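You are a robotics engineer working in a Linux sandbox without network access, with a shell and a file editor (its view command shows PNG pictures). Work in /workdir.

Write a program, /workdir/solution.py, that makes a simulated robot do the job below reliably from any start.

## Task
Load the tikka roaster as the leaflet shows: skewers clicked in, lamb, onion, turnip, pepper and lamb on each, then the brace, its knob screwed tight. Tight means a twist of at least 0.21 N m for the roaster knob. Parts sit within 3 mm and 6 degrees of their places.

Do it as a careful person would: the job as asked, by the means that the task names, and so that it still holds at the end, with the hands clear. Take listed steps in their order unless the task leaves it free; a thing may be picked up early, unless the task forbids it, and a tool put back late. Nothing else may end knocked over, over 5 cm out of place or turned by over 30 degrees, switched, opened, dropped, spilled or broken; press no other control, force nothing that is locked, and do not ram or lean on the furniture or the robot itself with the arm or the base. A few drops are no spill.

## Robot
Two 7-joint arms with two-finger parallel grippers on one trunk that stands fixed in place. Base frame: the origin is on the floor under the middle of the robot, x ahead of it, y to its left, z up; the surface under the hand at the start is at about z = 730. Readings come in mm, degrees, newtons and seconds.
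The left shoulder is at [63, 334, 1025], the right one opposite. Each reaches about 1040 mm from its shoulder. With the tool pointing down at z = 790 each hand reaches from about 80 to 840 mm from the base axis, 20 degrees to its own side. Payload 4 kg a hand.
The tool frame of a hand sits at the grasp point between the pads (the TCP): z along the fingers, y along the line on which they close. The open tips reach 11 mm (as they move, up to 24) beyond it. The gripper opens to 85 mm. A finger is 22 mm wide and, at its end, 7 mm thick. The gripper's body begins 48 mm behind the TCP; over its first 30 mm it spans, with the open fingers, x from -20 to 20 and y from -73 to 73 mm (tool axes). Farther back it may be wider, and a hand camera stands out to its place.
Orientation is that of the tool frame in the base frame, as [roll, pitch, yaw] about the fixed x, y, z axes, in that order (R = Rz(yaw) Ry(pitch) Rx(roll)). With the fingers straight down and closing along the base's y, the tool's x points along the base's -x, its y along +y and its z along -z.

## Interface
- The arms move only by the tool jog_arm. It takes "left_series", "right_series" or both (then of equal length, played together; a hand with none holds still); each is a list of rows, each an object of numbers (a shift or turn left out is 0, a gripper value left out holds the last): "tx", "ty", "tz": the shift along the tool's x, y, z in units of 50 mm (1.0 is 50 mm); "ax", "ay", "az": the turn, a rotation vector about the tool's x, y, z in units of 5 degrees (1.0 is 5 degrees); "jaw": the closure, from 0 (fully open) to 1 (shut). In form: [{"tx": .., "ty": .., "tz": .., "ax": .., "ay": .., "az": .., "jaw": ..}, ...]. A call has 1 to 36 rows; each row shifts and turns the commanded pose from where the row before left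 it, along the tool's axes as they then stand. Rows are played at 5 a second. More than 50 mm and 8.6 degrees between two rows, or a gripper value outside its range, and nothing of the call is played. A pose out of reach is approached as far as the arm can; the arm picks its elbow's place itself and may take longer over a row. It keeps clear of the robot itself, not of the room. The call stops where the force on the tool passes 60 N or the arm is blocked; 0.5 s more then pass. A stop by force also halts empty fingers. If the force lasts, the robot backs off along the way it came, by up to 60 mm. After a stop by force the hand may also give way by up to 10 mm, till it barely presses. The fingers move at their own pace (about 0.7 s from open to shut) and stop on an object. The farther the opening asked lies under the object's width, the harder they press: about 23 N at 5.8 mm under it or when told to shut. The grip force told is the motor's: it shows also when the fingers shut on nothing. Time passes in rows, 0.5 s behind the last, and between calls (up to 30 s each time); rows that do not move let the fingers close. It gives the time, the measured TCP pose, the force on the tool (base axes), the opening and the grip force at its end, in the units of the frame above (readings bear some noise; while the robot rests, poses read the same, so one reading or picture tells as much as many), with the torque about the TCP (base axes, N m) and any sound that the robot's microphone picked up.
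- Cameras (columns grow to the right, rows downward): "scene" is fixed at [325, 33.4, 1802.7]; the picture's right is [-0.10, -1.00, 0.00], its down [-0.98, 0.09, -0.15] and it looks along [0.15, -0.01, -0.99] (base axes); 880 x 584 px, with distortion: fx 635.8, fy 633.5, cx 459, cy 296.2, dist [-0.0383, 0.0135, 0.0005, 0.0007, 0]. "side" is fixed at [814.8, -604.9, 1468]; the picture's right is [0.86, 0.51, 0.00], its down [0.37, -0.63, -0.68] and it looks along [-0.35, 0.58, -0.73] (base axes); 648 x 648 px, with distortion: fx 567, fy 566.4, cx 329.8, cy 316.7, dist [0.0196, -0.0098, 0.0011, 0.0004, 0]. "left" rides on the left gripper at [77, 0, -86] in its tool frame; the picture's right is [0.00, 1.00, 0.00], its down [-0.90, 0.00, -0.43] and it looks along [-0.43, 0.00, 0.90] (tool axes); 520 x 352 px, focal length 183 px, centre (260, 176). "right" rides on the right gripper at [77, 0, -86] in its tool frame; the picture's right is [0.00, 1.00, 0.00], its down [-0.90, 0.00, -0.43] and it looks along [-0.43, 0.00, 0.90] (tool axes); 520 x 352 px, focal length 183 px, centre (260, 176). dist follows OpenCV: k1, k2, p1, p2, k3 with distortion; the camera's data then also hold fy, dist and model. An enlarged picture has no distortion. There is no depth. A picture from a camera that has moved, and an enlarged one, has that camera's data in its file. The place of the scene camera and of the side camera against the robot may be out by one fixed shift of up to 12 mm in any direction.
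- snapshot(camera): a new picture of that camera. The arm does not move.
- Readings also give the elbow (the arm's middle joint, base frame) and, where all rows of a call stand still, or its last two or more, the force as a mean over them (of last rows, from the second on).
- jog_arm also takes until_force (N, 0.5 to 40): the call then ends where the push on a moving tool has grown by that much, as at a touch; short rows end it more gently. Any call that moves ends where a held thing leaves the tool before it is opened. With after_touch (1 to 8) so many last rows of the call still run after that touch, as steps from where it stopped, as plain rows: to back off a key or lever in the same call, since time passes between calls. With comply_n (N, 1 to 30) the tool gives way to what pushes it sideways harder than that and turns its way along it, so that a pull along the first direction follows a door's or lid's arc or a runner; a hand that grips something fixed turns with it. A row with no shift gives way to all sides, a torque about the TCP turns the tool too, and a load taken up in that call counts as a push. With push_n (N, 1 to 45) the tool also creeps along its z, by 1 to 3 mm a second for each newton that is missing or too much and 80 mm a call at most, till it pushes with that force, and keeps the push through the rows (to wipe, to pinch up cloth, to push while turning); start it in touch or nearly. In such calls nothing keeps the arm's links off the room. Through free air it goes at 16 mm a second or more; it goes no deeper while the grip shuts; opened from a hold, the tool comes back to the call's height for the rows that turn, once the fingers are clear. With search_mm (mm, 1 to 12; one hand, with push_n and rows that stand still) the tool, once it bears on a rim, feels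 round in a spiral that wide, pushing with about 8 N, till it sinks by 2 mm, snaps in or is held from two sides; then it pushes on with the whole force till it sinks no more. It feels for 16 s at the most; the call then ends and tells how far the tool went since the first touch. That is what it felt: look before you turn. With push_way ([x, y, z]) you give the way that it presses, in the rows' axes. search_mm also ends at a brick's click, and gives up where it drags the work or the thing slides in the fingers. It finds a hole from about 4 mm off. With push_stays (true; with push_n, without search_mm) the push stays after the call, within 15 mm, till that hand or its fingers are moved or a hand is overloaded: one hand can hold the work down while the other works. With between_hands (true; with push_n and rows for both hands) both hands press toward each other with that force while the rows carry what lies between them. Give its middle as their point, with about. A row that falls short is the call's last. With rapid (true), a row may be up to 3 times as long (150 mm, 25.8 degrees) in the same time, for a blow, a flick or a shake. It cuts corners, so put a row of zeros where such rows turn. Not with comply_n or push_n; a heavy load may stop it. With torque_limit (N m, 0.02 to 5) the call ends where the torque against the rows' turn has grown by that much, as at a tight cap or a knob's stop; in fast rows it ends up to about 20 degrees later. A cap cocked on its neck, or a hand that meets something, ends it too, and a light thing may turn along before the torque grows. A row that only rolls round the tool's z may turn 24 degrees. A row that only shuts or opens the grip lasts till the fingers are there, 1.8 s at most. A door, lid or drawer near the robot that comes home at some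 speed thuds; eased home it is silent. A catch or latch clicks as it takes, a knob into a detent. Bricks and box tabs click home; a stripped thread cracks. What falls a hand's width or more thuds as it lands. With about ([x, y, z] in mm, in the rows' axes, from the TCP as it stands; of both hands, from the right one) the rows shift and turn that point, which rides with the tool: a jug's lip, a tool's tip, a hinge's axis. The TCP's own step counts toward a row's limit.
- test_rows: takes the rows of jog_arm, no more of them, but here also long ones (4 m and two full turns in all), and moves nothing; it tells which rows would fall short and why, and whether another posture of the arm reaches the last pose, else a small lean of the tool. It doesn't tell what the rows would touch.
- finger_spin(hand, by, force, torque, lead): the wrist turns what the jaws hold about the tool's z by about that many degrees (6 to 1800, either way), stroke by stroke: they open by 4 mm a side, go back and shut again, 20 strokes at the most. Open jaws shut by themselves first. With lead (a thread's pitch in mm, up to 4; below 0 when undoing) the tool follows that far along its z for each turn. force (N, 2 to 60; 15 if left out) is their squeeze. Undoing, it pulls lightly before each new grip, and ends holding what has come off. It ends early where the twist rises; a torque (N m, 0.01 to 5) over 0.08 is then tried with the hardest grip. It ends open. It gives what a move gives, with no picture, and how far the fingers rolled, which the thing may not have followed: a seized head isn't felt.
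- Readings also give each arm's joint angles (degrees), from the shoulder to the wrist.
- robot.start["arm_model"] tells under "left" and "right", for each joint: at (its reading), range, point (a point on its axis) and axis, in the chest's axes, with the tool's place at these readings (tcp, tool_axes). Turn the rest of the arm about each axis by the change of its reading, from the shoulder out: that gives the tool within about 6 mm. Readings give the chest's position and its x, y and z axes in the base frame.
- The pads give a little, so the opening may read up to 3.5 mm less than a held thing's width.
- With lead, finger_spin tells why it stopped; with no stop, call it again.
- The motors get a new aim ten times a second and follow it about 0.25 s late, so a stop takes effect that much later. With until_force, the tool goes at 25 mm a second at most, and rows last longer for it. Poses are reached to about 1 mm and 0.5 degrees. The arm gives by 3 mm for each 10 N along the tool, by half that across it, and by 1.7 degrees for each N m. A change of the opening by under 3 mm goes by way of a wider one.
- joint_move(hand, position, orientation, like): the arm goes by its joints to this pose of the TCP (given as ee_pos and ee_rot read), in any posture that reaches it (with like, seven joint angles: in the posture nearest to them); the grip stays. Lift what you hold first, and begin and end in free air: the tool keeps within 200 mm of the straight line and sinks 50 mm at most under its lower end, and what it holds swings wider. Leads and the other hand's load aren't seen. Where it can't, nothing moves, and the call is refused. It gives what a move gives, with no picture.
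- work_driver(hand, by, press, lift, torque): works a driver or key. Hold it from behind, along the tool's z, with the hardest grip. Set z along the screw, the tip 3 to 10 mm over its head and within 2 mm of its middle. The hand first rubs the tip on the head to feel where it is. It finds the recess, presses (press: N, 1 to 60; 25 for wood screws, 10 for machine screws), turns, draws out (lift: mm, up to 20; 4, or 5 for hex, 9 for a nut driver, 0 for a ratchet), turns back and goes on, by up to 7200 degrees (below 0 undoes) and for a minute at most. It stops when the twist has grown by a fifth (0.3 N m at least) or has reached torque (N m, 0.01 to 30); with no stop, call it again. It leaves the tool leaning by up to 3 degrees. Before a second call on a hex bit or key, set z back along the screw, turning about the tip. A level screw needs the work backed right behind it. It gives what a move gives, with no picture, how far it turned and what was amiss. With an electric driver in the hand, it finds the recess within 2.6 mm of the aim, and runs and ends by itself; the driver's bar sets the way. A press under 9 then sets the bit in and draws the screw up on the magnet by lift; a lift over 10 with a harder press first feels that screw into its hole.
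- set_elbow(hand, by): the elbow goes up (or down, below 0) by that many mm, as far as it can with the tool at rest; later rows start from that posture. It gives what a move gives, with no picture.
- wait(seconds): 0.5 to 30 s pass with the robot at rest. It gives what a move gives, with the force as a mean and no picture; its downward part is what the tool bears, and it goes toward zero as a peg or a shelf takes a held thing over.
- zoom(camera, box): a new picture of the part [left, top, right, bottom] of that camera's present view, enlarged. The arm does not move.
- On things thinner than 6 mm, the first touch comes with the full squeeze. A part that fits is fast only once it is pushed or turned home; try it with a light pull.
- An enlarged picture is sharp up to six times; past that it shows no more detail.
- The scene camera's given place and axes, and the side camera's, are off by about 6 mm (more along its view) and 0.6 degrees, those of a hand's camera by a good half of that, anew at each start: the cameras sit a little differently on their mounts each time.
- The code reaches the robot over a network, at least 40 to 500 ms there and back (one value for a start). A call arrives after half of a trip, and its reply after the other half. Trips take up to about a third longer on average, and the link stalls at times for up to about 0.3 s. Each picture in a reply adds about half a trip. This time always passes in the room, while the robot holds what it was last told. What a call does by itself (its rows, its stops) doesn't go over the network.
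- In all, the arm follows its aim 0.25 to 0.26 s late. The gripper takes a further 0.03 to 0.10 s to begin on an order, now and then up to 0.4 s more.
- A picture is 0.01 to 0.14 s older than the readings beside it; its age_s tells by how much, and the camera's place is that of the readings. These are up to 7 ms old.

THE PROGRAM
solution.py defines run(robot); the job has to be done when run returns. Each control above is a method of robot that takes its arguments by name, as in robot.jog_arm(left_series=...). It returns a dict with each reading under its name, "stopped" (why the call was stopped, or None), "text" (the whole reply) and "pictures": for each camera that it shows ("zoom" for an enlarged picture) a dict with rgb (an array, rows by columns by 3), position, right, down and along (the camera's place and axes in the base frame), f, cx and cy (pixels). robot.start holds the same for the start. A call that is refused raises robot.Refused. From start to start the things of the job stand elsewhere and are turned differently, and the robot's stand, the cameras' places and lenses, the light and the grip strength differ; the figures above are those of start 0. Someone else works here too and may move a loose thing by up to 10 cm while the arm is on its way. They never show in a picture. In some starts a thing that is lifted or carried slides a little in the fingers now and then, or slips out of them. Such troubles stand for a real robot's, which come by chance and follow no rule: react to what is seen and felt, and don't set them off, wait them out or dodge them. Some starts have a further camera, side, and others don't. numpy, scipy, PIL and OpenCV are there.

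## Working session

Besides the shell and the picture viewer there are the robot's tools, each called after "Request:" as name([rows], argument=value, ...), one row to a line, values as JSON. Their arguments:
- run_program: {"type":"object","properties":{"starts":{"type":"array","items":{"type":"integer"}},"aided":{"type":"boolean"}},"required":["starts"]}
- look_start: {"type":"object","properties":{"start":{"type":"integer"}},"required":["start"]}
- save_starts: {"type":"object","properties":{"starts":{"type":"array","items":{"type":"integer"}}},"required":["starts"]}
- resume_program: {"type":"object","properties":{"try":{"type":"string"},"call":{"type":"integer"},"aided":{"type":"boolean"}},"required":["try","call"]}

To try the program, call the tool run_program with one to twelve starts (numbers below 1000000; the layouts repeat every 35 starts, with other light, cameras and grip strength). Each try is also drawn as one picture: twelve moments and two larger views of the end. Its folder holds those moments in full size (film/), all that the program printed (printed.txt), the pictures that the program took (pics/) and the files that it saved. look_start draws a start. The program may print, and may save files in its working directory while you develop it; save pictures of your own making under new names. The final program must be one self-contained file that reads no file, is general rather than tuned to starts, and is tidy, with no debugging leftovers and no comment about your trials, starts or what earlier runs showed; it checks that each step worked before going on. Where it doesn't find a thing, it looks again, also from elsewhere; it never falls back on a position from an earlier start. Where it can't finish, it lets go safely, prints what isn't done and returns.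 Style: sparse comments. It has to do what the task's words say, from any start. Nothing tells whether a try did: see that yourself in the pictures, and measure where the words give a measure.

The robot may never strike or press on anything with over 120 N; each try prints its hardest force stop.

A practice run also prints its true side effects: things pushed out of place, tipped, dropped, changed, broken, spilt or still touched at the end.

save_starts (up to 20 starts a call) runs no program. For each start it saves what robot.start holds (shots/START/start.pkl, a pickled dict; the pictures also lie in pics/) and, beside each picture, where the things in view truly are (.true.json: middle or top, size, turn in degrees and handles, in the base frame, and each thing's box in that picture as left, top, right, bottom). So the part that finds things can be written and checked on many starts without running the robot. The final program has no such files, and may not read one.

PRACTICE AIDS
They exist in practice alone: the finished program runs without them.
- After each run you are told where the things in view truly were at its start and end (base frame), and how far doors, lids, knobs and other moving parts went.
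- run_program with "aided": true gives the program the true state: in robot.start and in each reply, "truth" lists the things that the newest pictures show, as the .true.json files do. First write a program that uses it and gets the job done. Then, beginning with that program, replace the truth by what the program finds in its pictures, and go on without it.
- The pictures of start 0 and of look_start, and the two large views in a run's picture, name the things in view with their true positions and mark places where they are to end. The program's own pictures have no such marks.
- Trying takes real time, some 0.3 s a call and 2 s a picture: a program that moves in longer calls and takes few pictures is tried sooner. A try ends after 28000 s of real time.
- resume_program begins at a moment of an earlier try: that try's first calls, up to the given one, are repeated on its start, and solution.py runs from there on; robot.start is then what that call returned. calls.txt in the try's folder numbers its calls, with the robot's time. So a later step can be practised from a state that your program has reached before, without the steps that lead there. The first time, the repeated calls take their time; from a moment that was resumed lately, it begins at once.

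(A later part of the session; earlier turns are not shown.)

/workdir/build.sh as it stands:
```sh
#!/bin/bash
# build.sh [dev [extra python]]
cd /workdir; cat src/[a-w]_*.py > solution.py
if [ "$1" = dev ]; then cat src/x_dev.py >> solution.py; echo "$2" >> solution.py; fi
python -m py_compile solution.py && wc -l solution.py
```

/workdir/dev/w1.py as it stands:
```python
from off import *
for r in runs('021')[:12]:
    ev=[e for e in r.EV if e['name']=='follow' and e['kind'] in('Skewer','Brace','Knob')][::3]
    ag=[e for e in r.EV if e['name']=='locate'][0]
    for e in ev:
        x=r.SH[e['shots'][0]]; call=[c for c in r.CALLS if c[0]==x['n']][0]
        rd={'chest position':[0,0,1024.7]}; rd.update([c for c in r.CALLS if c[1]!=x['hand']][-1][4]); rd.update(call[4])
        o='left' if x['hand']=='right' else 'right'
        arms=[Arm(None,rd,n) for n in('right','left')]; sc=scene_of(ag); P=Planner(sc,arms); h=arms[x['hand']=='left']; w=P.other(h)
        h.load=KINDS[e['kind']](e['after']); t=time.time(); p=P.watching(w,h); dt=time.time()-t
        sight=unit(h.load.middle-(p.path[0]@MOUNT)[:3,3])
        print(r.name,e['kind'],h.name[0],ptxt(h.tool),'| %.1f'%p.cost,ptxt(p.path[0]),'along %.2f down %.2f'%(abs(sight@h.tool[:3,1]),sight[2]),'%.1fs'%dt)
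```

```bash
cd /workdir/dev; export OMP_NUM_THREADS=1 OPENBLAS_NUM_THREADS=1; python - <<'E'
s=open('w1.py').read()
s=s.replace("call=[c for c in r.CALLS if c[0]==x['n']][0]","call=[c for c in r.CALLS if c[0]<=x['n'] and c[2] in('jog_arm','joint_move')][-1]").replace("if c[1]!=x['hand']]","if c[1]!=x['hand'] and c[2] in('jog_arm','joint_move')]")
open('w1.py','w').write(s)
E
python w1.py | head -50
```

```text
9 Skewer r [ 548.    5. 1070.] h78 t20 | 1.1 [ 329.   21. 1070.] h120 t-45 along 0.92 down -0.35 0.2s
9 Skewer r [610. 114. 927.] h48 t20 | 1.8 [520. 321. 947.] h-15 t30 along 0.58 down -0.75 0.2s
9 Brace l [514. 114. 976.] h-27 t12 | 0.7 [ 403.  -69. 1071.] h-75 t-45 along 0.93 down -0.35 0.4s
9 Knob l [565.  85. 940.] h-72 t-0 | 0.9 [ 346.   71. 1027.] h-120 t-45 along 0.93 down -0.35 0.3s
14 Skewer r [ 564.    5. 1069.] h75 t20 | 1.1 [ 346.   21. 1068.] h120 t-45 along 0.93 down -0.35 0.2s
14 Skewer r [530.  85. 924.] h44 t20 | 2.2 [357. 229. 945.] h-90 t30 along 0.65 down -0.75 0.3s
14 Brace l [536.  87. 974.] h-0 t0 | 0.6 [ 667. -111. 1066.] h-120 t-45 along 0.93 down -0.35 0.2s
14 Knob l [613. 134. 978.] h-120 t-0 | 1.3 [ 397.  176. 1066.] h-135 t-45 along 0.74 down -0.35 0.1s
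15 Skewer r [ 549.   -2. 1072.] h75 t20 | 1.1 [ 330.   15. 1072.] h120 t-45 along 0.93 down -0.35 0.1s
15 Skewer r [512.  78. 924.] h45 t20 | 2.3 [341. 223. 944.] h-90 t30 along 0.64 down -0.75 0.2s
15 Brace l [518.  81. 974.] h-1 t0 | 0.7 [ 647. -117. 1067.] h-120 t-45 along 0.92 down -0.35 0.1s
15 Knob l [572. 131. 976.] h-90 t-0 | 1.0 [ 356.  175. 1064.] h-135 t-45 along 0.93 down -0.35 0.1s
15 Knob l [571.  78. 939.] h-75 t0 | 0.9 [ 406.  -66. 1027.] h165 t-45 along 0.93 down -0.35 0.1s
17 Skewer r [ 546.   -9. 1072.] h75 t20 | 1.1 [ 327.    7. 1070.] h120 t-45 along 0.93 down -0.35 0.1s
17 Skewer r [514.  71. 923.] h45 t20 | 2.3 [341. 214. 944.] h-90 t30 along 0.64 down -0.75 0.2s
17 Brace l [516.  72. 974.] h0 t12 | 0.6 [ 649. -126. 1069.] h-120 t-45 along 0.93 down -0.35 0.1s
17 Knob l [613. 110. 975.] h-136 t-1 | 1.0 [ 734. -115.  999.] h75 t60 along 0.83 down -0.47 0.1s
20 Skewer r [ 516.   40. 1071.] h29 t20 | 1.2 [ 503.  261. 1071.] h150 t-45 along 0.93 down -0.35 0.1s
20 Skewer r [616.  31. 922.] h74 t20 | 2.1 [411. 126. 944.] h-75 t30 along 0.66 down -0.75 0.2s
20 Brace l [534.  84. 975.] h-1 t11 | 0.8 [ 666. -113. 1070.] h-120 t-45 along 0.92 down -0.35 0.1s
20 Knob l [591. 135. 976.] h-90 t0 | 0.8 [ 426.   -9. 1065.] h165 t-45 along 0.86 down -0.35 0.1s
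20 Knob l [588.  82. 940.] h-91 t0 | 0.8 [ 390.  180. 1028.] h-150 t-45 along 0.93 down -0.35 0.1s
22 Skewer r [ 548.   -2. 1072.] h75 t20 | 1.1 [ 329.   15. 1070.] h120 t-45 along 0.93 down -0.35 0.1s
22 Skewer r [511.  79. 922.] h45 t20 | 2.5 [340. 224. 944.] h-90 t30 along 0.64 down -0.75 0.1s
22 Brace l [518.  80. 973.] h-1 t-0 | 0.6 [ 647. -118. 1068.] h-120 t-45 along 0.93 down -0.35 0.1s
22 Knob l [556. 130. 976.] h-74 t0 | 0.9 [ 337.  115. 1065.] h-120 t-45 along 0.93 down -0.35 0.1s
23 Skewer r [ 544.   -6. 1074.] h73 t20 | 1.1 [ 325.   11. 1074.] h120 t-45 along 0.93 down -0.35 0.1s
23 Skewer r [515.  78. 923.] h43 t20 | 1.7 [342. 221. 945.] h-90 t30 along 0.64 down -0.75 0.2s
23 Brace l [519.  76. 974.] h-2 t-0 | 0.7 [ 648. -122. 1067.] h-120 t-45 along 0.93 down -0.35 0.1s
27 Skewer r [ 550.   -2. 1073.] h75 t20 | 1.1 [ 331.   15. 1072.] h120 t-45 along 0.93 down -0.35 0.1s
27 Skewer r [512.  78. 925.] h44 t20 | 2.0 [339. 222. 946.] h-90 t30 along 0.65 down -0.75 0.2s
27 Brace l [513.  80. 975.] h-0 t12 | 0.6 [ 648. -118. 1067.] h-120 t-45 along 0.93 down -0.35 0.1s
27 Knob l [570.  80. 939.] h60 t-0 | 1.2 [ 715.  -85. 1026.] h-105 t-45 along 0.74 down -0.35 0.1s
28 Skewer r [ 550.    3. 1069.] h78 t20 | 1.1 [ 331.   22. 1069.] h120 t-45 along 0.92 down -0.35 0.1s
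28 Skewer r [516.  83. 923.] h48 t20 | 1.7 [343. 226. 944.] h-90 t30 along 0.65 down -0.75 0.1s
28 Brace l [512.  83. 975.] h4 t12 | 0.6 [ 645. -112. 1072.] h-120 t-45 along 0.94 down -0.35 0.1s
30 Skewer r [ 548.   -3. 1069.] h76 t20 | 1.1 [ 330.   14. 1068.] h120 t-45 along 0.92 down -0.35 0.1s
30 Skewer r [513.  80. 923.] h45 t20 | 2.1 [340. 224. 945.] h-90 t30 along 0.65 down -0.75 0.2s
30 Brace l [518.  81. 974.] h-0 t0 | 0.6 [ 646. -116. 1067.] h-120 t-45 along 0.93 down -0.35 0.1s
30 Knob l [570.  80. 940.] h0 t-0 | 0.6 [ 473. -117. 1027.] h-60 t-45 along 0.93 down -0.35 0.1s
32 Skewer r [ 428.   -3. 1072.] h100 t20 | 1.4 [ 638.   81. 1056.] h-105 t60 along 0.74 down -0.63 0.1s
32 Skewer r [363.  54. 923.] h115 t20 | 2.0 [536. 199. 945.] h-90 t30 along 0.65 down -0.75 0.1s
32 Brace l [418. 133. 973.] h-95 t0 | 1.3 [ 632.  -34. 1001.] h105 t60 along 0.75 down -0.47 0.1s
32 Knob l [453. 115. 977.] h-139 t0 | 0.7 [ 635.   -8. 1065.] h-90 t-45 along 0.94 down -0.35 0.1s
33 Skewer r [ 548.   -2. 1070.] h75 t20 | 1.1 [ 329.   15. 1069.] h120 t-45 along 0.93 down -0.35 0.1s
33 Skewer r [512.  78. 925.] h44 t20 | 1.7 [341. 222. 946.] h-90 t30 along 0.64 down -0.75 0.1s
```

```bash
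cd /workdir; ./build.sh dev "LAYERS[:]=[]; LIMIT=800; DROPS.update(skewer=1)"; cp -r src dev/src_023
```

```text
2418 solution.py
```

Request:
run_program(starts=[0,1,2,3,4,5,6,8,10,11,12,13], aided=true)

```text
start 0: the program ran to its end; ended at 155 s after 83 calls; force stops 0; side effects: none; picture: runs/023_start0/film.png
truly, at the start (base frame, mm): roaster base middle [570.0, 80.0, 815.0], turned -90.0 degrees; pierced lamb piece middle [551.0, 186.0, 746.0], turned -168.0 degrees; pierced lamb piece middle [481.0, 407.0, 752.0], turned -137.0 degrees; pierced lamb piece middle [555.0, 320.0, 752.0], turned -94.0 degrees; pierced onion piece middle [425.0, -210.0, 738.0], turned -45.0 degrees; pierced onion piece middle [311.0, -163.0, 738.0], turned -173.0 degrees; pierced onion piece middle [387.0, 199.0, 738.0], turned 138.0 degrees; pierced turnip piece middle [637.0, -295.0, 740.0], turned 175.0 degrees; pierced turnip piece middle [370.0, -48.0, 740.0], turned -120.0 degrees; pierced turnip piece middle [595.0, -52.0, 749.0], turned 170.0 degrees; pierced pepper piece middle [375.0, 70.0, 737.0], turned -163.0 degrees; pierced pepper piece middle [762.0, -281.0, 737.0], turned -62.0 degrees; pierced pepper piece middle [394.0, -135.0, 737.0], turned -63.0 degrees; pierced lamb piece middle [425.0, 317.0, 743.0], turned 166.0 degrees; pierced lamb piece middle [715.0, 120.0, 743.0], turned 99.0 degrees; pierced lamb piece middle [898.0, 296.0, 743.0], turned -24.0 degrees
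truly, at the end (base frame, mm): roaster base middle [570.0, 80.0, 815.0], turned -90.0 degrees; pierced lamb piece middle [551.0, 186.0, 746.0], turned -168.0 degrees; pierced lamb piece middle [481.0, 407.0, 752.0], turned -137.0 degrees; pierced lamb piece middle [555.0, 320.0, 752.0], turned -94.0 degrees; pierced onion piece middle [425.0, -210.0, 738.0], turned -45.0 degrees; pierced onion piece middle [311.0, -163.0, 738.0], turned -173.0 degrees; pierced onion piece middle [387.0, 199.0, 738.0], turned 138.0 degrees; pierced turnip piece middle [637.0, -295.0, 740.0], turned 175.0 degrees; pierced turnip piece middle [370.0, -48.0, 740.0], turned -120.0 degrees; pierced turnip piece middle [595.0, -52.0, 749.0], turned 170.0 degrees; pierced pepper piece middle [375.0, 70.0, 737.0], turned -163.0 degrees; pierced pepper piece middle [762.0, -281.0, 737.0], turned -62.0 degrees; pierced pepper piece middle [394.0, -135.0, 737.0], turned -63.0 degrees; pierced lamb piece middle [425.0, 317.0, 743.0], turned 166.0 degrees; pierced lamb piece middle [715.0, 120.0, 743.0], turned 99.0 degrees; pierced lamb piece middle [898.0, 296.0, 743.0], turned -24.0 degrees

start 1: the program ran to its end; ended at 672 s after 238 calls; force stops 0; side effects: none; picture: runs/023_start1/film.png
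truly, at the start (base frame, mm): roaster base middle [561.0, 71.0, 815.0], turned -93.0 degrees; pierced lamb piece middle [400.0, 283.0, 743.0], turned 8.0 degrees; pierced lamb piece middle [408.0, 375.0, 743.0], turned -141.0 degrees; pierced lamb piece middle [658.0, 430.0, 747.0], turned 108.0 degrees; pierced onion piece middle [523.0, -250.0, 747.0], turned -101.0 degrees; pierced onion piece middle [852.0, -256.0, 738.0], turned 148.0 degrees; pierced onion piece middle [500.0, -151.0, 747.0], turned 151.0 degrees; pierced turnip piece middle [619.0, -292.0, 740.0], turned 93.0 degrees; pierced turnip piece middle [707.0, 188.0, 740.0], turned -72.0 degrees; pierced turnip piece middle [365.0, 90.0, 740.0], turned -115.0 degrees; pierced pepper piece middle [412.0, -27.0, 737.0], turned 35.0 degrees; pierced pepper piece middle [412.0, -220.0, 737.0], turned -104.0 degrees; pierced pepper piece middle [497.0, -87.0, 746.0], turned -11.0 degrees; pierced lamb piece middle [375.0, 155.0, 743.0], turned -143.0 degrees; pierced lamb piece middle [601.0, 276.0, 752.0], turned -122.0 degrees; pierced lamb piece middle [541.0, 316.0, 752.0], turned 27.0 degrees
truly, at the end (base frame, mm): roaster base middle [560.0, 71.0, 815.0], turned -93.0 degrees; pierced lamb piece middle [400.0, 283.0, 743.0], turned 8.0 degrees; pierced lamb piece middle [408.0, 375.0, 743.0], turned -141.0 degrees; pierced lamb piece middle [658.0, 430.0, 747.0], turned 108.0 degrees; pierced onion piece middle [523.0, -250.0, 747.0], turned -101.0 degrees; pierced onion piece middle [852.0, -256.0, 738.0], turned 148.0 degrees; pierced onion piece middle [500.0, -151.0, 747.0], turned 151.0 degrees; pierced turnip piece middle [619.0, -292.0, 740.0], turned 93.0 degrees; pierced turnip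 piece middle [707.0, 188.0, 740.0], turned -72.0 degrees; pierced turnip piece middle [365.0, 90.0, 740.0], turned -115.0 degrees; pierced pepper piece middle [412.0, -27.0, 737.0], turned 35.0 degrees; pierced pepper piece middle [412.0, -220.0, 737.0], turned -104.0 degrees; pierced pepper piece middle [497.0, -87.0, 746.0], turned -11.0 degrees; pierced lamb piece middle [375.0, 155.0, 743.0], turned -143.0 degrees; pierced lamb piece middle [601.0, 276.0, 752.0], turned -122.0 degrees; pierced lamb piece middle [541.0, 316.0, 752.0], turned 27.0 degrees

start 2: the program ran to its end; ended at 193 s after 89 calls; force stops 0; side effects: none; picture: runs/023_start2/film.png
truly, at the start (base frame, mm): roaster base middle [570.0, 130.0, 815.0], turned -90.0 degrees; pierced lamb piece middle [508.0, 361.0, 752.0], turned 12.0 degrees; pierced lamb piece middle [341.0, 316.0, 743.0], turned -135.0 degrees; pierced lamb piece middle [709.0, 482.0, 743.0], turned 148.0 degrees; pierced onion piece middle [716.0, 99.0, 738.0], turned 45.0 degrees; pierced onion piece middle [620.0, -244.0, 738.0], turned 40.0 degrees; pierced onion piece middle [515.0, -76.0, 747.0], turned 74.0 degrees; pierced turnip piece middle [675.0, -116.0, 747.0], turned 49.0 degrees; pierced turnip piece middle [721.0, 8.0, 740.0], turned -154.0 degrees; pierced turnip piece middle [538.0, -246.0, 740.0], turned 85.0 degrees; pierced pepper piece middle [351.0, 19.0, 737.0], turned 174.0 degrees; pierced pepper piece middle [404.0, 148.0, 737.0], turned -159.0 degrees; pierced pepper piece middle [386.0, -245.0, 737.0], turned 52.0 degrees; pierced lamb piece middle [529.0, 279.0, 752.0], turned 72.0 degrees; pierced lamb piece middle [423.0, 388.0, 743.0], turned 66.0 degrees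; pierced lamb piece middle [602.0, 340.0, 752.0], turned -115.0 degrees
truly, at the end (base frame, mm): roaster base middle [570.0, 130.0, 815.0], turned -90.0 degrees; pierced lamb piece middle [508.0, 361.0, 752.0], turned 12.0 degrees; pierced lamb piece middle [341.0, 316.0, 743.0], turned -135.0 degrees; pierced lamb piece middle [709.0, 482.0, 743.0], turned 148.0 degrees; pierced onion piece middle [716.0, 99.0, 738.0], turned 45.0 degrees; pierced onion piece middle [620.0, -244.0, 738.0], turned 40.0 degrees; pierced onion piece middle [515.0, -76.0, 747.0], turned 74.0 degrees; pierced turnip piece middle [675.0, -116.0, 747.0], turned 49.0 degrees; pierced turnip piece middle [723.0, 8.0, 740.0], turned -151.0 degrees; pierced turnip piece middle [538.0, -246.0, 740.0], turned 85.0 degrees; pierced pepper piece middle [351.0, 19.0, 737.0], turned 174.0 degrees; pierced pepper piece middle [404.0, 148.0, 737.0], turned -159.0 degrees; pierced pepper piece middle [386.0, -245.0, 737.0], turned 52.0 degrees; pierced lamb piece middle [529.0, 279.0, 752.0], turned 72.0 degrees; pierced lamb piece middle [423.0, 388.0, 743.0], turned 66.0 degrees; pierced lamb piece middle [602.0, 340.0, 752.0], turned -115.0 degrees

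start 3: the program ran to its end; ended at 396 s after 221 calls; force stops 0; side effects: none; picture: runs/023_start3/film.png
truly, at the start (base frame, mm): roaster base middle [557.0, 74.0, 815.0], turned -93.0 degrees; pierced lamb piece middle [580.0, 357.0, 752.0], turned -140.0 degrees; pierced lamb piece middle [675.0, 434.0, 743.0], turned 80.0 degrees; pierced lamb piece middle [340.0, 348.0, 743.0], turned 127.0 degrees; pierced onion piece middle [654.0, -103.0, 747.0], turned -26.0 degrees; pierced onion piece middle [643.0, -172.0, 747.0], turned 153.0 degrees; pierced onion piece middle [536.0, -267.0, 744.0], turned 177.0 degrees; pierced turnip piece middle [364.0, -202.0, 740.0], turned -57.0 degrees; pierced turnip piece middle [343.0, -87.0, 740.0], turned 81.0 degrees; pierced turnip piece middle [700.0, 129.0, 740.0], turned -78.0 degrees; pierced pepper piece middle [349.0, 80.0, 737.0], turned 176.0 degrees; pierced pepper piece middle [505.0, -154.0, 746.0], turned -88.0 degrees; pierced pepper piece middle [413.0, -14.0, 737.0], turned -10.0 degrees; pierced lamb piece middle [407.0, 243.0, 743.0], turned 64.0 degrees; pierced lamb piece middle [646.0, 310.0, 743.0], turned -169.0 degrees; pierced lamb piece middle [402.0, 182.0, 743.0], turned 170.0 degrees
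truly, at the end (base frame, mm): roaster base middle [557.0, 73.0, 815.0], turned -93.0 degrees; pierced lamb piece middle [580.0, 357.0, 752.0], turned -140.0 degrees; pierced lamb piece middle [675.0, 434.0, 743.0], turned 80.0 degrees; pierced lamb piece middle [340.0, 348.0, 743.0], turned 127.0 degrees; pierced onion piece middle [654.0, -103.0, 747.0], turned -26.0 degrees; pierced onion piece middle [643.0, -172.0, 747.0], turned 153.0 degrees; pierced onion piece middle [536.0, -267.0, 744.0], turned 177.0 degrees; pierced turnip piece middle [364.0, -202.0, 740.0], turned -57.0 degrees; pierced turnip piece middle [343.0, -87.0, 740.0], turned 81.0 degrees; pierced turnip piece middle [700.0, 129.0, 740.0], turned -78.0 degrees; pierced pepper piece middle [349.0, 80.0, 737.0], turned 176.0 degrees; pierced pepper piece middle [505.0, -154.0, 746.0], turned -88.0 degrees; pierced pepper piece middle [413.0, -14.0, 737.0], turned -10.0 degrees; pierced lamb piece middle [407.0, 243.0, 743.0], turned 64.0 degrees; pierced lamb piece middle [646.0, 310.0, 743.0], turned -169.0 degrees; pierced lamb piece middle [402.0, 182.0, 743.0], turned 170.0 degrees

start 4: the program ran to its end; ended at 320 s after 180 calls; force stops 0; side effects: none; picture: runs/023_start4/film.png
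truly, at the start (base frame, mm): roaster base middle [566.0, 84.0, 815.0], turned -86.0 degrees; pierced lamb piece middle [354.0, 295.0, 743.0], turned -149.0 degrees; pierced lamb piece middle [725.0, 176.0, 743.0], turned 109.0 degrees; pierced lamb piece middle [851.0, 302.0, 743.0], turned -11.0 degrees; pierced onion piece middle [815.0, -291.0, 738.0], turned -68.0 degrees; pierced onion piece middle [710.0, -41.0, 738.0], turned -116.0 degrees; pierced onion piece middle [402.0, -164.0, 738.0], turned -142.0 degrees; pierced turnip piece middle [486.0, -307.0, 745.0], turned 158.0 degrees; pierced turnip piece middle [706.0, 49.0, 740.0], turned 31.0 degrees; pierced turnip piece middle [395.0, 80.0, 740.0], turned 136.0 degrees; pierced pepper piece middle [369.0, -234.0, 737.0], turned 121.0 degrees; pierced pepper piece middle [504.0, -187.0, 746.0], turned -89.0 degrees; pierced pepper piece middle [505.0, -119.0, 746.0], turned -12.0 degrees; pierced lamb piece middle [327.0, 212.0, 743.0], turned 109.0 degrees; pierced lamb piece middle [487.0, 432.0, 743.0], turned 173.0 degrees; pierced lamb piece middle [728.0, 399.0, 743.0], turned 6.0 degrees
truly, at the end (base frame, mm): roaster base middle [573.0, 19.0, 815.0], turned -86.0 degrees; pierced lamb piece middle [354.0, 295.0, 743.0], turned -149.0 degrees; pierced lamb piece middle [725.0, 176.0, 743.0], turned 109.0 degrees; pierced lamb piece middle [851.0, 302.0, 743.0], turned -11.0 degrees; pierced onion piece middle [815.0, -291.0, 738.0], turned -68.0 degrees; pierced onion piece middle [710.0, -41.0, 738.0], turned -116.0 degrees; pierced onion piece middle [402.0, -164.0, 738.0], turned -142.0 degrees; pierced turnip piece middle [486.0, -307.0, 745.0], turned 158.0 degrees; pierced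 turnip piece middle [706.0, 49.0, 740.0], turned 31.0 degrees; pierced turnip piece middle [395.0, 80.0, 740.0], turned 136.0 degrees; pierced pepper piece middle [369.0, -234.0, 737.0], turned 121.0 degrees; pierced pepper piece middle [504.0, -187.0, 746.0], turned -89.0 degrees; pierced pepper piece middle [505.0, -119.0, 746.0], turned -12.0 degrees; pierced lamb piece middle [327.0, 212.0, 743.0], turned 109.0 degrees; pierced lamb piece middle [487.0, 432.0, 743.0], turned 173.0 degrees; pierced lamb piece middle [728.0, 399.0, 743.0], turned 6.0 degrees

start 5: the program ran to its end; ended at 256 s after 139 calls; force stops 0; side effects: none; picture: runs/023_start5/film.png
truly, at the start (base frame, mm): roaster base middle [570.0, 80.0, 815.0], turned -90.0 degrees; pierced lamb piece middle [458.0, 420.0, 747.0], turned -24.0 degrees; pierced lamb piece middle [367.0, 301.0, 743.0], turned 89.0 degrees; pierced lamb piece middle [349.0, 96.0, 743.0], turned -120.0 degrees; pierced onion piece middle [538.0, -235.0, 747.0], turned -78.0 degrees; pierced onion piece middle [582.0, -102.0, 747.0], turned -66.0 degrees; pierced onion piece middle [661.0, -235.0, 747.0], turned -160.0 degrees; pierced turnip piece middle [707.0, -45.0, 740.0], turned 92.0 degrees; pierced turnip piece middle [698.0, 91.0, 740.0], turned -86.0 degrees; pierced turnip piece middle [691.0, -143.0, 745.0], turned -81.0 degrees; pierced pepper piece middle [404.0, -108.0, 737.0], turned -91.0 degrees; pierced pepper piece middle [759.0, -282.0, 737.0], turned 140.0 degrees; pierced pepper piece middle [497.0, -87.0, 746.0], turned -11.0 degrees; pierced lamb piece middle [580.0, 236.0, 752.0], turned -156.0 degrees; pierced lamb piece middle [379.0, -20.0, 743.0],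 turned -27.0 degrees; pierced lamb piece middle [432.0, 295.0, 743.0], turned 8.0 degrees
truly, at the end (base frame, mm): roaster base middle [570.0, 80.0, 815.0], turned -90.0 degrees; pierced lamb piece middle [458.0, 420.0, 747.0], turned -24.0 degrees; pierced lamb piece middle [367.0, 301.0, 743.0], turned 89.0 degrees; pierced lamb piece middle [349.0, 96.0, 743.0], turned -120.0 degrees; pierced onion piece middle [538.0, -235.0, 747.0], turned -78.0 degrees; pierced onion piece middle [582.0, -102.0, 747.0], turned -66.0 degrees; pierced onion piece middle [658.0, -233.0, 747.0], turned -158.0 degrees; pierced turnip piece middle [707.0, -45.0, 740.0], turned 92.0 degrees; pierced turnip piece middle [698.0, 91.0, 740.0], turned -86.0 degrees; pierced turnip piece middle [691.0, -143.0, 745.0], turned -81.0 degrees; pierced pepper piece middle [404.0, -108.0, 737.0], turned -91.0 degrees; pierced pepper piece middle [764.0, -275.0, 737.0], turned 152.0 degrees; pierced pepper piece middle [497.0, -87.0, 746.0], turned -11.0 degrees; pierced lamb piece middle [580.0, 236.0, 752.0], turned -156.0 degrees; pierced lamb piece middle [379.0, -20.0, 743.0], turned -27.0 degrees; pierced lamb piece middle [432.0, 295.0, 743.0], turned 8.0 degrees

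start 6: the program ran to its end; ended at 220 s after 100 calls; force stops 0; side effects: none; picture: runs/023_start6/film.png
truly, at the start (base frame, mm): roaster base middle [563.0, 77.0, 815.0], turned -88.0 degrees; pierced lamb piece middle [404.0, 297.0, 743.0], turned -122.0 degrees; pierced lamb piece middle [647.0, 331.0, 743.0], turned 120.0 degrees; pierced lamb piece middle [503.0, 257.0, 752.0], turned -53.0 degrees; pierced onion piece middle [410.0, 5.0, 738.0], turned -14.0 degrees; pierced onion piece middle [334.0, -50.0, 738.0], turned 24.0 degrees; pierced onion piece middle [807.0, -265.0, 738.0], turned 46.0 degrees; pierced turnip piece middle [581.0, -235.0, 749.0], turned -162.0 degrees; pierced turnip piece middle [566.0, -151.0, 749.0], turned 117.0 degrees; pierced turnip piece middle [639.0, 269.0, 745.0], turned -59.0 degrees; pierced pepper piece middle [502.0, -213.0, 746.0], turned 174.0 degrees; pierced pepper piece middle [368.0, -185.0, 737.0], turned -59.0 degrees; pierced pepper piece middle [405.0, 180.0, 737.0], turned 46.0 degrees; pierced lamb piece middle [496.0, 426.0, 752.0], turned -176.0 degrees; pierced lamb piece middle [566.0, 270.0, 752.0], turned -166.0 degrees; pierced lamb piece middle [658.0, 420.0, 743.0], turned -131.0 degrees
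truly, at the end (base frame, mm): roaster base middle [611.0, 96.0, 815.0], turned -87.0 degrees; pierced lamb piece middle [404.0, 297.0, 743.0], turned -122.0 degrees; pierced lamb piece middle [647.0, 331.0, 743.0], turned 120.0 degrees; pierced lamb piece middle [503.0, 257.0, 752.0], turned -53.0 degrees; pierced onion piece middle [410.0, 5.0, 738.0], turned -14.0 degrees; pierced onion piece middle [334.0, -50.0, 738.0], turned 24.0 degrees; pierced onion piece middle [807.0, -265.0, 738.0], turned 46.0 degrees; pierced turnip piece middle [581.0, -235.0, 749.0], turned -162.0 degrees; pierced turnip piece middle [566.0, -151.0, 749.0], turned 117.0 degrees; pierced turnip piece middle [639.0, 269.0, 745.0], turned -59.0 degrees; pierced pepper piece middle [502.0, -213.0, 746.0], turned 174.0 degrees; pierced pepper piece middle [368.0, -185.0, 737.0], turned -59.0 degrees; pierced pepper piece middle [405.0, 180.0, 737.0], turned 46.0 degrees; pierced lamb piece middle [496.0, 426.0, 752.0], turned -176.0 degrees; pierced lamb piece middle [566.0, 270.0, 752.0], turned -166.0 degrees; pierced lamb piece middle [658.0, 420.0, 743.0], turned -131.0 degrees

start 8: the program ran to its end; ended at 675 s after 277 calls; force stops 0; side effects: none; picture: runs/023_start8/film.png
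truly, at the start (base frame, mm): roaster base middle [570.0, 88.0, 815.0], turned -89.0 degrees; pierced lamb piece middle [653.0, 244.0, 743.0], turned 61.0 degrees; pierced lamb piece middle [494.0, 430.0, 752.0], turned -58.0 degrees; pierced lamb piece middle [496.0, 307.0, 752.0], turned 154.0 degrees; pierced onion piece middle [845.0, -267.0, 738.0], turned -19.0 degrees; pierced onion piece middle [626.0, -222.0, 747.0], turned -106.0 degrees; pierced onion piece middle [508.0, -106.0, 747.0], turned 174.0 degrees; pierced turnip piece middle [748.0, -273.0, 740.0], turned 85.0 degrees; pierced turnip piece middle [707.0, 44.0, 740.0], turned 20.0 degrees; pierced turnip piece middle [528.0, -263.0, 749.0], turned -86.0 degrees; pierced pepper piece middle [410.0, -67.0, 737.0], turned 99.0 degrees; pierced pepper piece middle [429.0, 9.0, 737.0], turned -50.0 degrees; pierced pepper piece middle [416.0, -145.0, 737.0], turned 170.0 degrees; pierced lamb piece middle [409.0, 175.0, 743.0], turned -117.0 degrees; pierced lamb piece middle [707.0, 433.0, 743.0], turned 165.0 degrees; pierced lamb piece middle [333.0, 185.0, 743.0], turned 160.0 degrees
truly, at the end (base frame, mm): roaster base middle [514.0, 107.0, 815.0], turned -89.0 degrees; pierced lamb piece middle [653.0, 244.0, 743.0], turned 61.0 degrees; pierced lamb piece middle [494.0, 430.0, 752.0], turned -58.0 degrees; pierced lamb piece middle [496.0, 307.0, 752.0], turned 154.0 degrees; pierced onion piece middle [845.0, -267.0, 738.0], turned -19.0 degrees; pierced onion piece middle [626.0, -222.0, 747.0], turned -106.0 degrees; pierced onion piece middle [508.0, -106.0, 747.0], turned 174.0 degrees; pierced turnip piece middle [748.0, -273.0, 740.0], turned 85.0 degrees; pierced turnip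 piece middle [707.0, 44.0, 740.0], turned 20.0 degrees; pierced turnip piece middle [528.0, -263.0, 749.0], turned -86.0 degrees; pierced pepper piece middle [410.0, -67.0, 737.0], turned 99.0 degrees; pierced pepper piece middle [429.0, 9.0, 737.0], turned -50.0 degrees; pierced pepper piece middle [416.0, -145.0, 737.0], turned 170.0 degrees; pierced lamb piece middle [409.0, 175.0, 743.0], turned -117.0 degrees; pierced lamb piece middle [707.0, 433.0, 743.0], turned 165.0 degrees; pierced lamb piece middle [333.0, 185.0, 743.0], turned 160.0 degrees

start 10: the program ran to its end; ended at 651 s after 257 calls; force stops 0; side effects: none; picture: runs/023_start10/film.png
truly, at the start (base frame, mm): roaster base middle [579.0, 131.0, 815.0], turned -89.0 degrees; pierced lamb piece middle [895.0, 315.0, 743.0], turned 138.0 degrees; pierced lamb piece middle [397.0, 318.0, 743.0], turned 87.0 degrees; pierced lamb piece middle [487.0, 325.0, 752.0], turned 163.0 degrees; pierced onion piece middle [367.0, -39.0, 738.0], turned -38.0 degrees; pierced onion piece middle [859.0, -217.0, 738.0], turned -121.0 degrees; pierced onion piece middle [492.0, -69.0, 747.0], turned -144.0 degrees; pierced turnip piece middle [632.0, -154.0, 749.0], turned -141.0 degrees; pierced turnip piece middle [740.0, -219.0, 740.0], turned 115.0 degrees; pierced turnip piece middle [713.0, 129.0, 740.0], turned -75.0 degrees; pierced pepper piece middle [302.0, -69.0, 737.0], turned -176.0 degrees; pierced pepper piece middle [387.0, 115.0, 737.0], turned -44.0 degrees; pierced pepper piece middle [731.0, 67.0, 737.0], turned 10.0 degrees; pierced lamb piece middle [644.0, 316.0, 743.0], turned 142.0 degrees; pierced lamb piece middle [677.0, 485.0, 743.0], turned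 -78.0 degrees; pierced lamb piece middle [636.0, 416.0, 743.0], turned -42.0 degrees
truly, at the end (base frame, mm): roaster base middle [579.0, 131.0, 815.0], turned -89.0 degrees; pierced lamb piece middle [895.0, 315.0, 743.0], turned 138.0 degrees; pierced lamb piece middle [397.0, 318.0, 743.0], turned 87.0 degrees; pierced lamb piece middle [487.0, 325.0, 752.0], turned 163.0 degrees; pierced onion piece middle [367.0, -39.0, 738.0], turned -38.0 degrees; pierced onion piece middle [859.0, -217.0, 738.0], turned -121.0 degrees; pierced onion piece middle [492.0, -69.0, 747.0], turned -144.0 degrees; pierced turnip piece middle [632.0, -154.0, 749.0], turned -141.0 degrees; pierced turnip piece middle [740.0, -219.0, 740.0], turned 115.0 degrees; pierced turnip piece middle [713.0, 129.0, 740.0], turned -75.0 degrees; pierced pepper piece middle [302.0, -69.0, 737.0], turned -176.0 degrees; pierced pepper piece middle [387.0, 115.0, 737.0], turned -44.0 degrees; pierced pepper piece middle [731.0, 67.0, 737.0], turned 10.0 degrees; pierced lamb piece middle [644.0, 316.0, 743.0], turned 142.0 degrees; pierced lamb piece middle [677.0, 485.0, 743.0], turned -78.0 degrees; pierced lamb piece middle [636.0, 416.0, 743.0], turned -42.0 degrees

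start 11: the program ran to its end; ended at 165 s after 87 calls; force stops 0; side effects: none; picture: runs/023_start11/film.png
truly, at the start (base frame, mm): roaster base middle [617.0, 89.0, 815.0], turned 177.0 degrees; pierced lamb piece middle [478.0, 456.0, 743.0], turned 87.0 degrees; pierced lamb piece middle [364.0, 331.0, 743.0], turned -35.0 degrees; pierced lamb piece middle [356.0, 202.0, 743.0], turned 156.0 degrees; pierced onion piece middle [566.0, -295.0, 738.0], turned 21.0 degrees; pierced onion piece middle [388.0, 50.0, 738.0], turned -144.0 degrees; pierced onion piece middle [608.0, -187.0, 747.0], turned 95.0 degrees; pierced turnip piece middle [650.0, -252.0, 749.0], turned -155.0 degrees; pierced turnip piece middle [471.0, -296.0, 740.0], turned -81.0 degrees; pierced turnip piece middle [597.0, -108.0, 749.0], turned 179.0 degrees; pierced pepper piece middle [402.0, -161.0, 737.0], turned -70.0 degrees; pierced pepper piece middle [497.0, -155.0, 746.0], turned -88.0 degrees; pierced pepper piece middle [358.0, -39.0, 737.0], turned -5.0 degrees; pierced lamb piece middle [471.0, -51.0, 752.0], turned 101.0 degrees; pierced lamb piece middle [486.0, 370.0, 752.0], turned 75.0 degrees; pierced lamb piece middle [538.0, 362.0, 752.0], turned -174.0 degrees
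truly, at the end (base frame, mm): roaster base middle [617.0, 89.0, 815.0], turned 177.0 degrees; pierced lamb piece middle [478.0, 456.0, 743.0], turned 87.0 degrees; pierced lamb piece middle [364.0, 331.0, 743.0], turned -35.0 degrees; pierced lamb piece middle [356.0, 202.0, 743.0], turned 156.0 degrees; pierced onion piece middle [566.0, -295.0, 738.0], turned 21.0 degrees; pierced onion piece middle [388.0, 50.0, 738.0], turned -144.0 degrees; pierced onion piece middle [608.0, -187.0, 747.0], turned 95.0 degrees; pierced turnip piece middle [650.0, -252.0, 749.0], turned -155.0 degrees; pierced turnip piece middle [471.0, -296.0, 740.0], turned -81.0 degrees; pierced turnip piece middle [597.0, -109.0, 749.0], turned 179.0 degrees; pierced pepper piece middle [402.0, -161.0, 737.0], turned -70.0 degrees; pierced pepper piece middle [497.0, -155.0, 746.0], turned -88.0 degrees; pierced pepper piece middle [358.0, -39.0, 737.0], turned -5.0 degrees; pierced lamb piece middle [471.0, -51.0, 752.0], turned 101.0 degrees; pierced lamb piece middle [486.0, 370.0, 752.0], turned 75.0 degrees; pierced lamb piece middle [538.0, 362.0, 752.0], turned -174.0 degrees

start 12: the program ran to its end; ended at 815 s after 353 calls; force stops 0; side effects: none; picture: runs/023_start12/film.png
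truly, at the start (base frame, mm): roaster base middle [585.0, 92.0, 815.0], turned -94.0 degrees; pierced lamb piece middle [438.0, 250.0, 747.0], turned -108.0 degrees; pierced lamb piece middle [541.0, 432.0, 743.0], turned -42.0 degrees; pierced lamb piece middle [698.0, 452.0, 743.0], turned 118.0 degrees; pierced onion piece middle [536.0, -305.0, 738.0], turned 179.0 degrees; pierced onion piece middle [782.0, -257.0, 738.0], turned -148.0 degrees; pierced onion piece middle [727.0, 65.0, 738.0], turned 138.0 degrees; pierced turnip piece middle [552.0, -120.0, 749.0], turned -16.0 degrees; pierced turnip piece middle [403.0, -288.0, 740.0], turned -122.0 degrees; pierced turnip piece middle [492.0, -236.0, 749.0], turned 104.0 degrees; pierced pepper piece middle [387.0, -195.0, 737.0], turned -169.0 degrees; pierced pepper piece middle [362.0, 41.0, 737.0], turned -2.0 degrees; pierced pepper piece middle [442.0, 28.0, 737.0], turned -135.0 degrees; pierced lamb piece middle [411.0, 144.0, 743.0], turned -21.0 degrees; pierced lamb piece middle [348.0, 355.0, 743.0], turned 114.0 degrees; pierced lamb piece middle [649.0, 393.0, 743.0], turned -89.0 degrees
truly, at the end (base frame, mm): roaster base middle [585.0, 92.0, 815.0], turned -94.0 degrees; pierced lamb piece middle [437.0, 258.0, 747.0], turned -126.0 degrees; pierced lamb piece middle [541.0, 432.0, 743.0], turned -42.0 degrees; pierced lamb piece middle [698.0, 452.0, 743.0], turned 118.0 degrees; pierced onion piece middle [536.0, -305.0, 738.0], turned 179.0 degrees; pierced onion piece middle [782.0, -257.0, 738.0], turned -148.0 degrees; pierced onion piece middle [727.0, 65.0, 738.0], turned 138.0 degrees; pierced turnip piece middle [552.0, -120.0, 749.0], turned -16.0 degrees; pierced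 turnip piece middle [403.0, -288.0, 740.0], turned -122.0 degrees; pierced turnip piece middle [492.0, -236.0, 749.0], turned 104.0 degrees; pierced pepper piece middle [387.0, -195.0, 737.0], turned -169.0 degrees; pierced pepper piece middle [362.0, 41.0, 737.0], turned -2.0 degrees; pierced pepper piece middle [442.0, 28.0, 737.0], turned -135.0 degrees; pierced lamb piece middle [411.0, 144.0, 743.0], turned -21.0 degrees; pierced lamb piece middle [348.0, 355.0, 743.0], turned 114.0 degrees; pierced lamb piece middle [649.0, 393.0, 743.0], turned -89.0 degrees

start 13: the program ran to its end; ended at 153 s after 86 calls; force stops 0; side effects: none; picture: runs/023_start13/film.png
truly, at the start (base frame, mm): roaster base middle [570.0, 80.0, 815.0], turned -90.0 degrees; pierced lamb piece middle [817.0, 340.0, 743.0], turned -140.0 degrees; pierced lamb piece middle [705.0, 425.0, 743.0], turned 14.0 degrees; pierced lamb piece middle [530.0, 272.0, 752.0], turned -85.0 degrees; pierced onion piece middle [335.0, 5.0, 738.0], turned -132.0 degrees; pierced onion piece middle [514.0, -152.0, 747.0], turned 95.0 degrees; pierced onion piece middle [561.0, -301.0, 738.0], turned 117.0 degrees; pierced turnip piece middle [708.0, 77.0, 740.0], turned 127.0 degrees; pierced turnip piece middle [536.0, -54.0, 749.0], turned -147.0 degrees; pierced turnip piece middle [727.0, 141.0, 740.0], turned 0.0 degrees; pierced pepper piece middle [374.0, -134.0, 737.0], turned -129.0 degrees; pierced pepper piece middle [718.0, 15.0, 737.0], turned -25.0 degrees; pierced pepper piece middle [401.0, 177.0, 737.0], turned -13.0 degrees; pierced lamb piece middle [377.0, 423.0, 743.0], turned 109.0 degrees; pierced lamb piece middle [519.0, 330.0, 752.0],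 turned -26.0 degrees; pierced lamb piece middle [442.0, 438.0, 743.0], turned -104.0 degrees
truly, at the end (base frame, mm): roaster base middle [570.0, 80.0, 815.0], turned -90.0 degrees; pierced lamb piece middle [817.0, 340.0, 743.0], turned -140.0 degrees; pierced lamb piece middle [705.0, 425.0, 743.0], turned 14.0 degrees; pierced lamb piece middle [530.0, 272.0, 752.0], turned -85.0 degrees; pierced onion piece middle [335.0, 5.0, 738.0], turned -132.0 degrees; pierced onion piece middle [505.0, -153.0, 747.0], turned 85.0 degrees; pierced onion piece middle [561.0, -301.0, 738.0], turned 117.0 degrees; pierced turnip piece middle [708.0, 77.0, 740.0], turned 127.0 degrees; pierced turnip piece middle [536.0, -54.0, 749.0], turned -147.0 degrees; pierced turnip piece middle [727.0, 141.0, 740.0], turned 0.0 degrees; pierced pepper piece middle [374.0, -134.0, 737.0], turned -129.0 degrees; pierced pepper piece middle [718.0, 15.0, 737.0], turned -25.0 degrees; pierced pepper piece middle [401.0, 177.0, 737.0], turned -13.0 degrees; pierced lamb piece middle [377.0, 423.0, 743.0], turned 109.0 degrees; pierced lamb piece middle [519.0, 330.0, 752.0], turned -26.0 degrees; pierced lamb piece middle [442.0, 438.0, 743.0], turned -104.0 degrees
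```

```bash
cd /workdir; for s in 0 2 3 4 5 6 11 13; do echo == $s; grep -E ">>>|CHOOSE|FORCED|found|tighten|CRASH|END|PUTDOWN|LETGO|REFUSED|enter|Error|line " runs/023_start$s/log.txt | cut -c1-150 | tail -12; done
```

```text
== 0
  File "solution.py", line 2409, in run
  File "solution.py", line 2253, in run
  File "solution.py", line 2227, in carry_out
  File "solution.py", line 2212, in advance
  File "solution.py", line 1965, in pick
  File "solution.py", line 1948, in locate
  File "solution.py", line 2271, in <lambda>
  File "solution.py", line 2317, in _
  File "solution.py", line 769, in locate
    found += [self] * self.settle(shots)
TypeError: can't multiply sequence by non-int of type 'numpy.bool'
 154.2   83 END real 202
== 2
  File "solution.py", line 2409, in run
  File "solution.py", line 2253, in run
  File "solution.py", line 2227, in carry_out
  File "solution.py", line 2212, in advance
  File "solution.py", line 1965, in pick
  File "solution.py", line 1948, in locate
  File "solution.py", line 2271, in <lambda>
  File "solution.py", line 2317, in _
  File "solution.py", line 769, in locate
    found += [self] * self.settle(shots)
TypeError: can't multiply sequence by non-int of type 'numpy.bool'
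 191.1   89 END real 180
== 3
  File "solution.py", line 2409, in run
  File "solution.py", line 2253, in run
  File "solution.py", line 2227, in carry_out
  File "solution.py", line 2212, in advance
  File "solution.py", line 1965, in pick
  File "solution.py", line 1948, in locate
  File "solution.py", line 2271, in <lambda>
  File "solution.py", line 2317, in _
  File "solution.py", line 769, in locate
    found += [self] * self.settle(shots)
TypeError: can't multiply sequence by non-int of type 'numpy.bool'
 395.2  221 END real 367
== 4
  File "solution.py", line 2409, in run
  File "solution.py", line 2253, in run
  File "solution.py", line 2227, in carry_out
  File "solution.py", line 2212, in advance
  File "solution.py", line 1965, in pick
  File "solution.py", line 1948, in locate
  File "solution.py", line 2271, in <lambda>
  File "solution.py", line 2317, in _
  File "solution.py", line 769, in locate
    found += [self] * self.settle(shots)
TypeError: can't multiply sequence by non-int of type 'numpy.bool'
 319.8  180 END real 344
== 5
  File "solution.py", line 2409, in run
  File "solution.py", line 2253, in run
  File "solution.py", line 2227, in carry_out
  File "solution.py", line 2212, in advance
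  File "solution.py", line 1965, in pick
  File "solution.py", line 1948, in locate
  File "solution.py", line 2271, in <lambda>
  File "solution.py", line 2317, in _
  File "solution.py", line 769, in locate
    found += [self] * self.settle(shots)
TypeError: can't multiply sequence by non-int of type 'numpy.bool'
 255.4  139 END real 271
== 6
  File "solution.py", line 2409, in run
  File "solution.py", line 2253, in run
  File "solution.py", line 2227, in carry_out
  File "solution.py", line 2212, in advance
  File "solution.py", line 1965, in pick
  File "solution.py", line 1948, in locate
  File "solution.py", line 2271, in <lambda>
  File "solution.py", line 2317, in _
  File "solution.py", line 769, in locate
    found += [self] * self.settle(shots)
TypeError: can't multiply sequence by non-int of type 'numpy.bool'
 218.8  100 END real 223
== 11
  File "solution.py", line 2409, in run
  File "solution.py", line 2253, in run
  File "solution.py", line 2227, in carry_out
  File "solution.py", line 2212, in advance
  File "solution.py", line 1965, in pick
  File "solution.py", line 1948, in locate
  File "solution.py", line 2271, in <lambda>
  File "solution.py", line 2317, in _
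  File "solution.py", line 769, in locate
    found += [self] * self.settle(shots)
TypeError: can't multiply sequence by non-int of type 'numpy.bool'
 164.6   87 END real 192
== 13
  File "solution.py", line 2409, in run
  File "solution.py", line 2253, in run
  File "solution.py", line 2227, in carry_out
  File "solution.py", line 2212, in advance
  File "solution.py", line 1965, in pick
  File "solution.py", line 1948, in locate
  File "solution.py", line 2271, in <lambda>
  File "solution.py", line 2317, in _
  File "solution.py", line 769, in locate
    found += [self] * self.settle(shots)
TypeError: can't multiply sequence by non-int of type 'numpy.bool'
 152.6   86 END real 194
```

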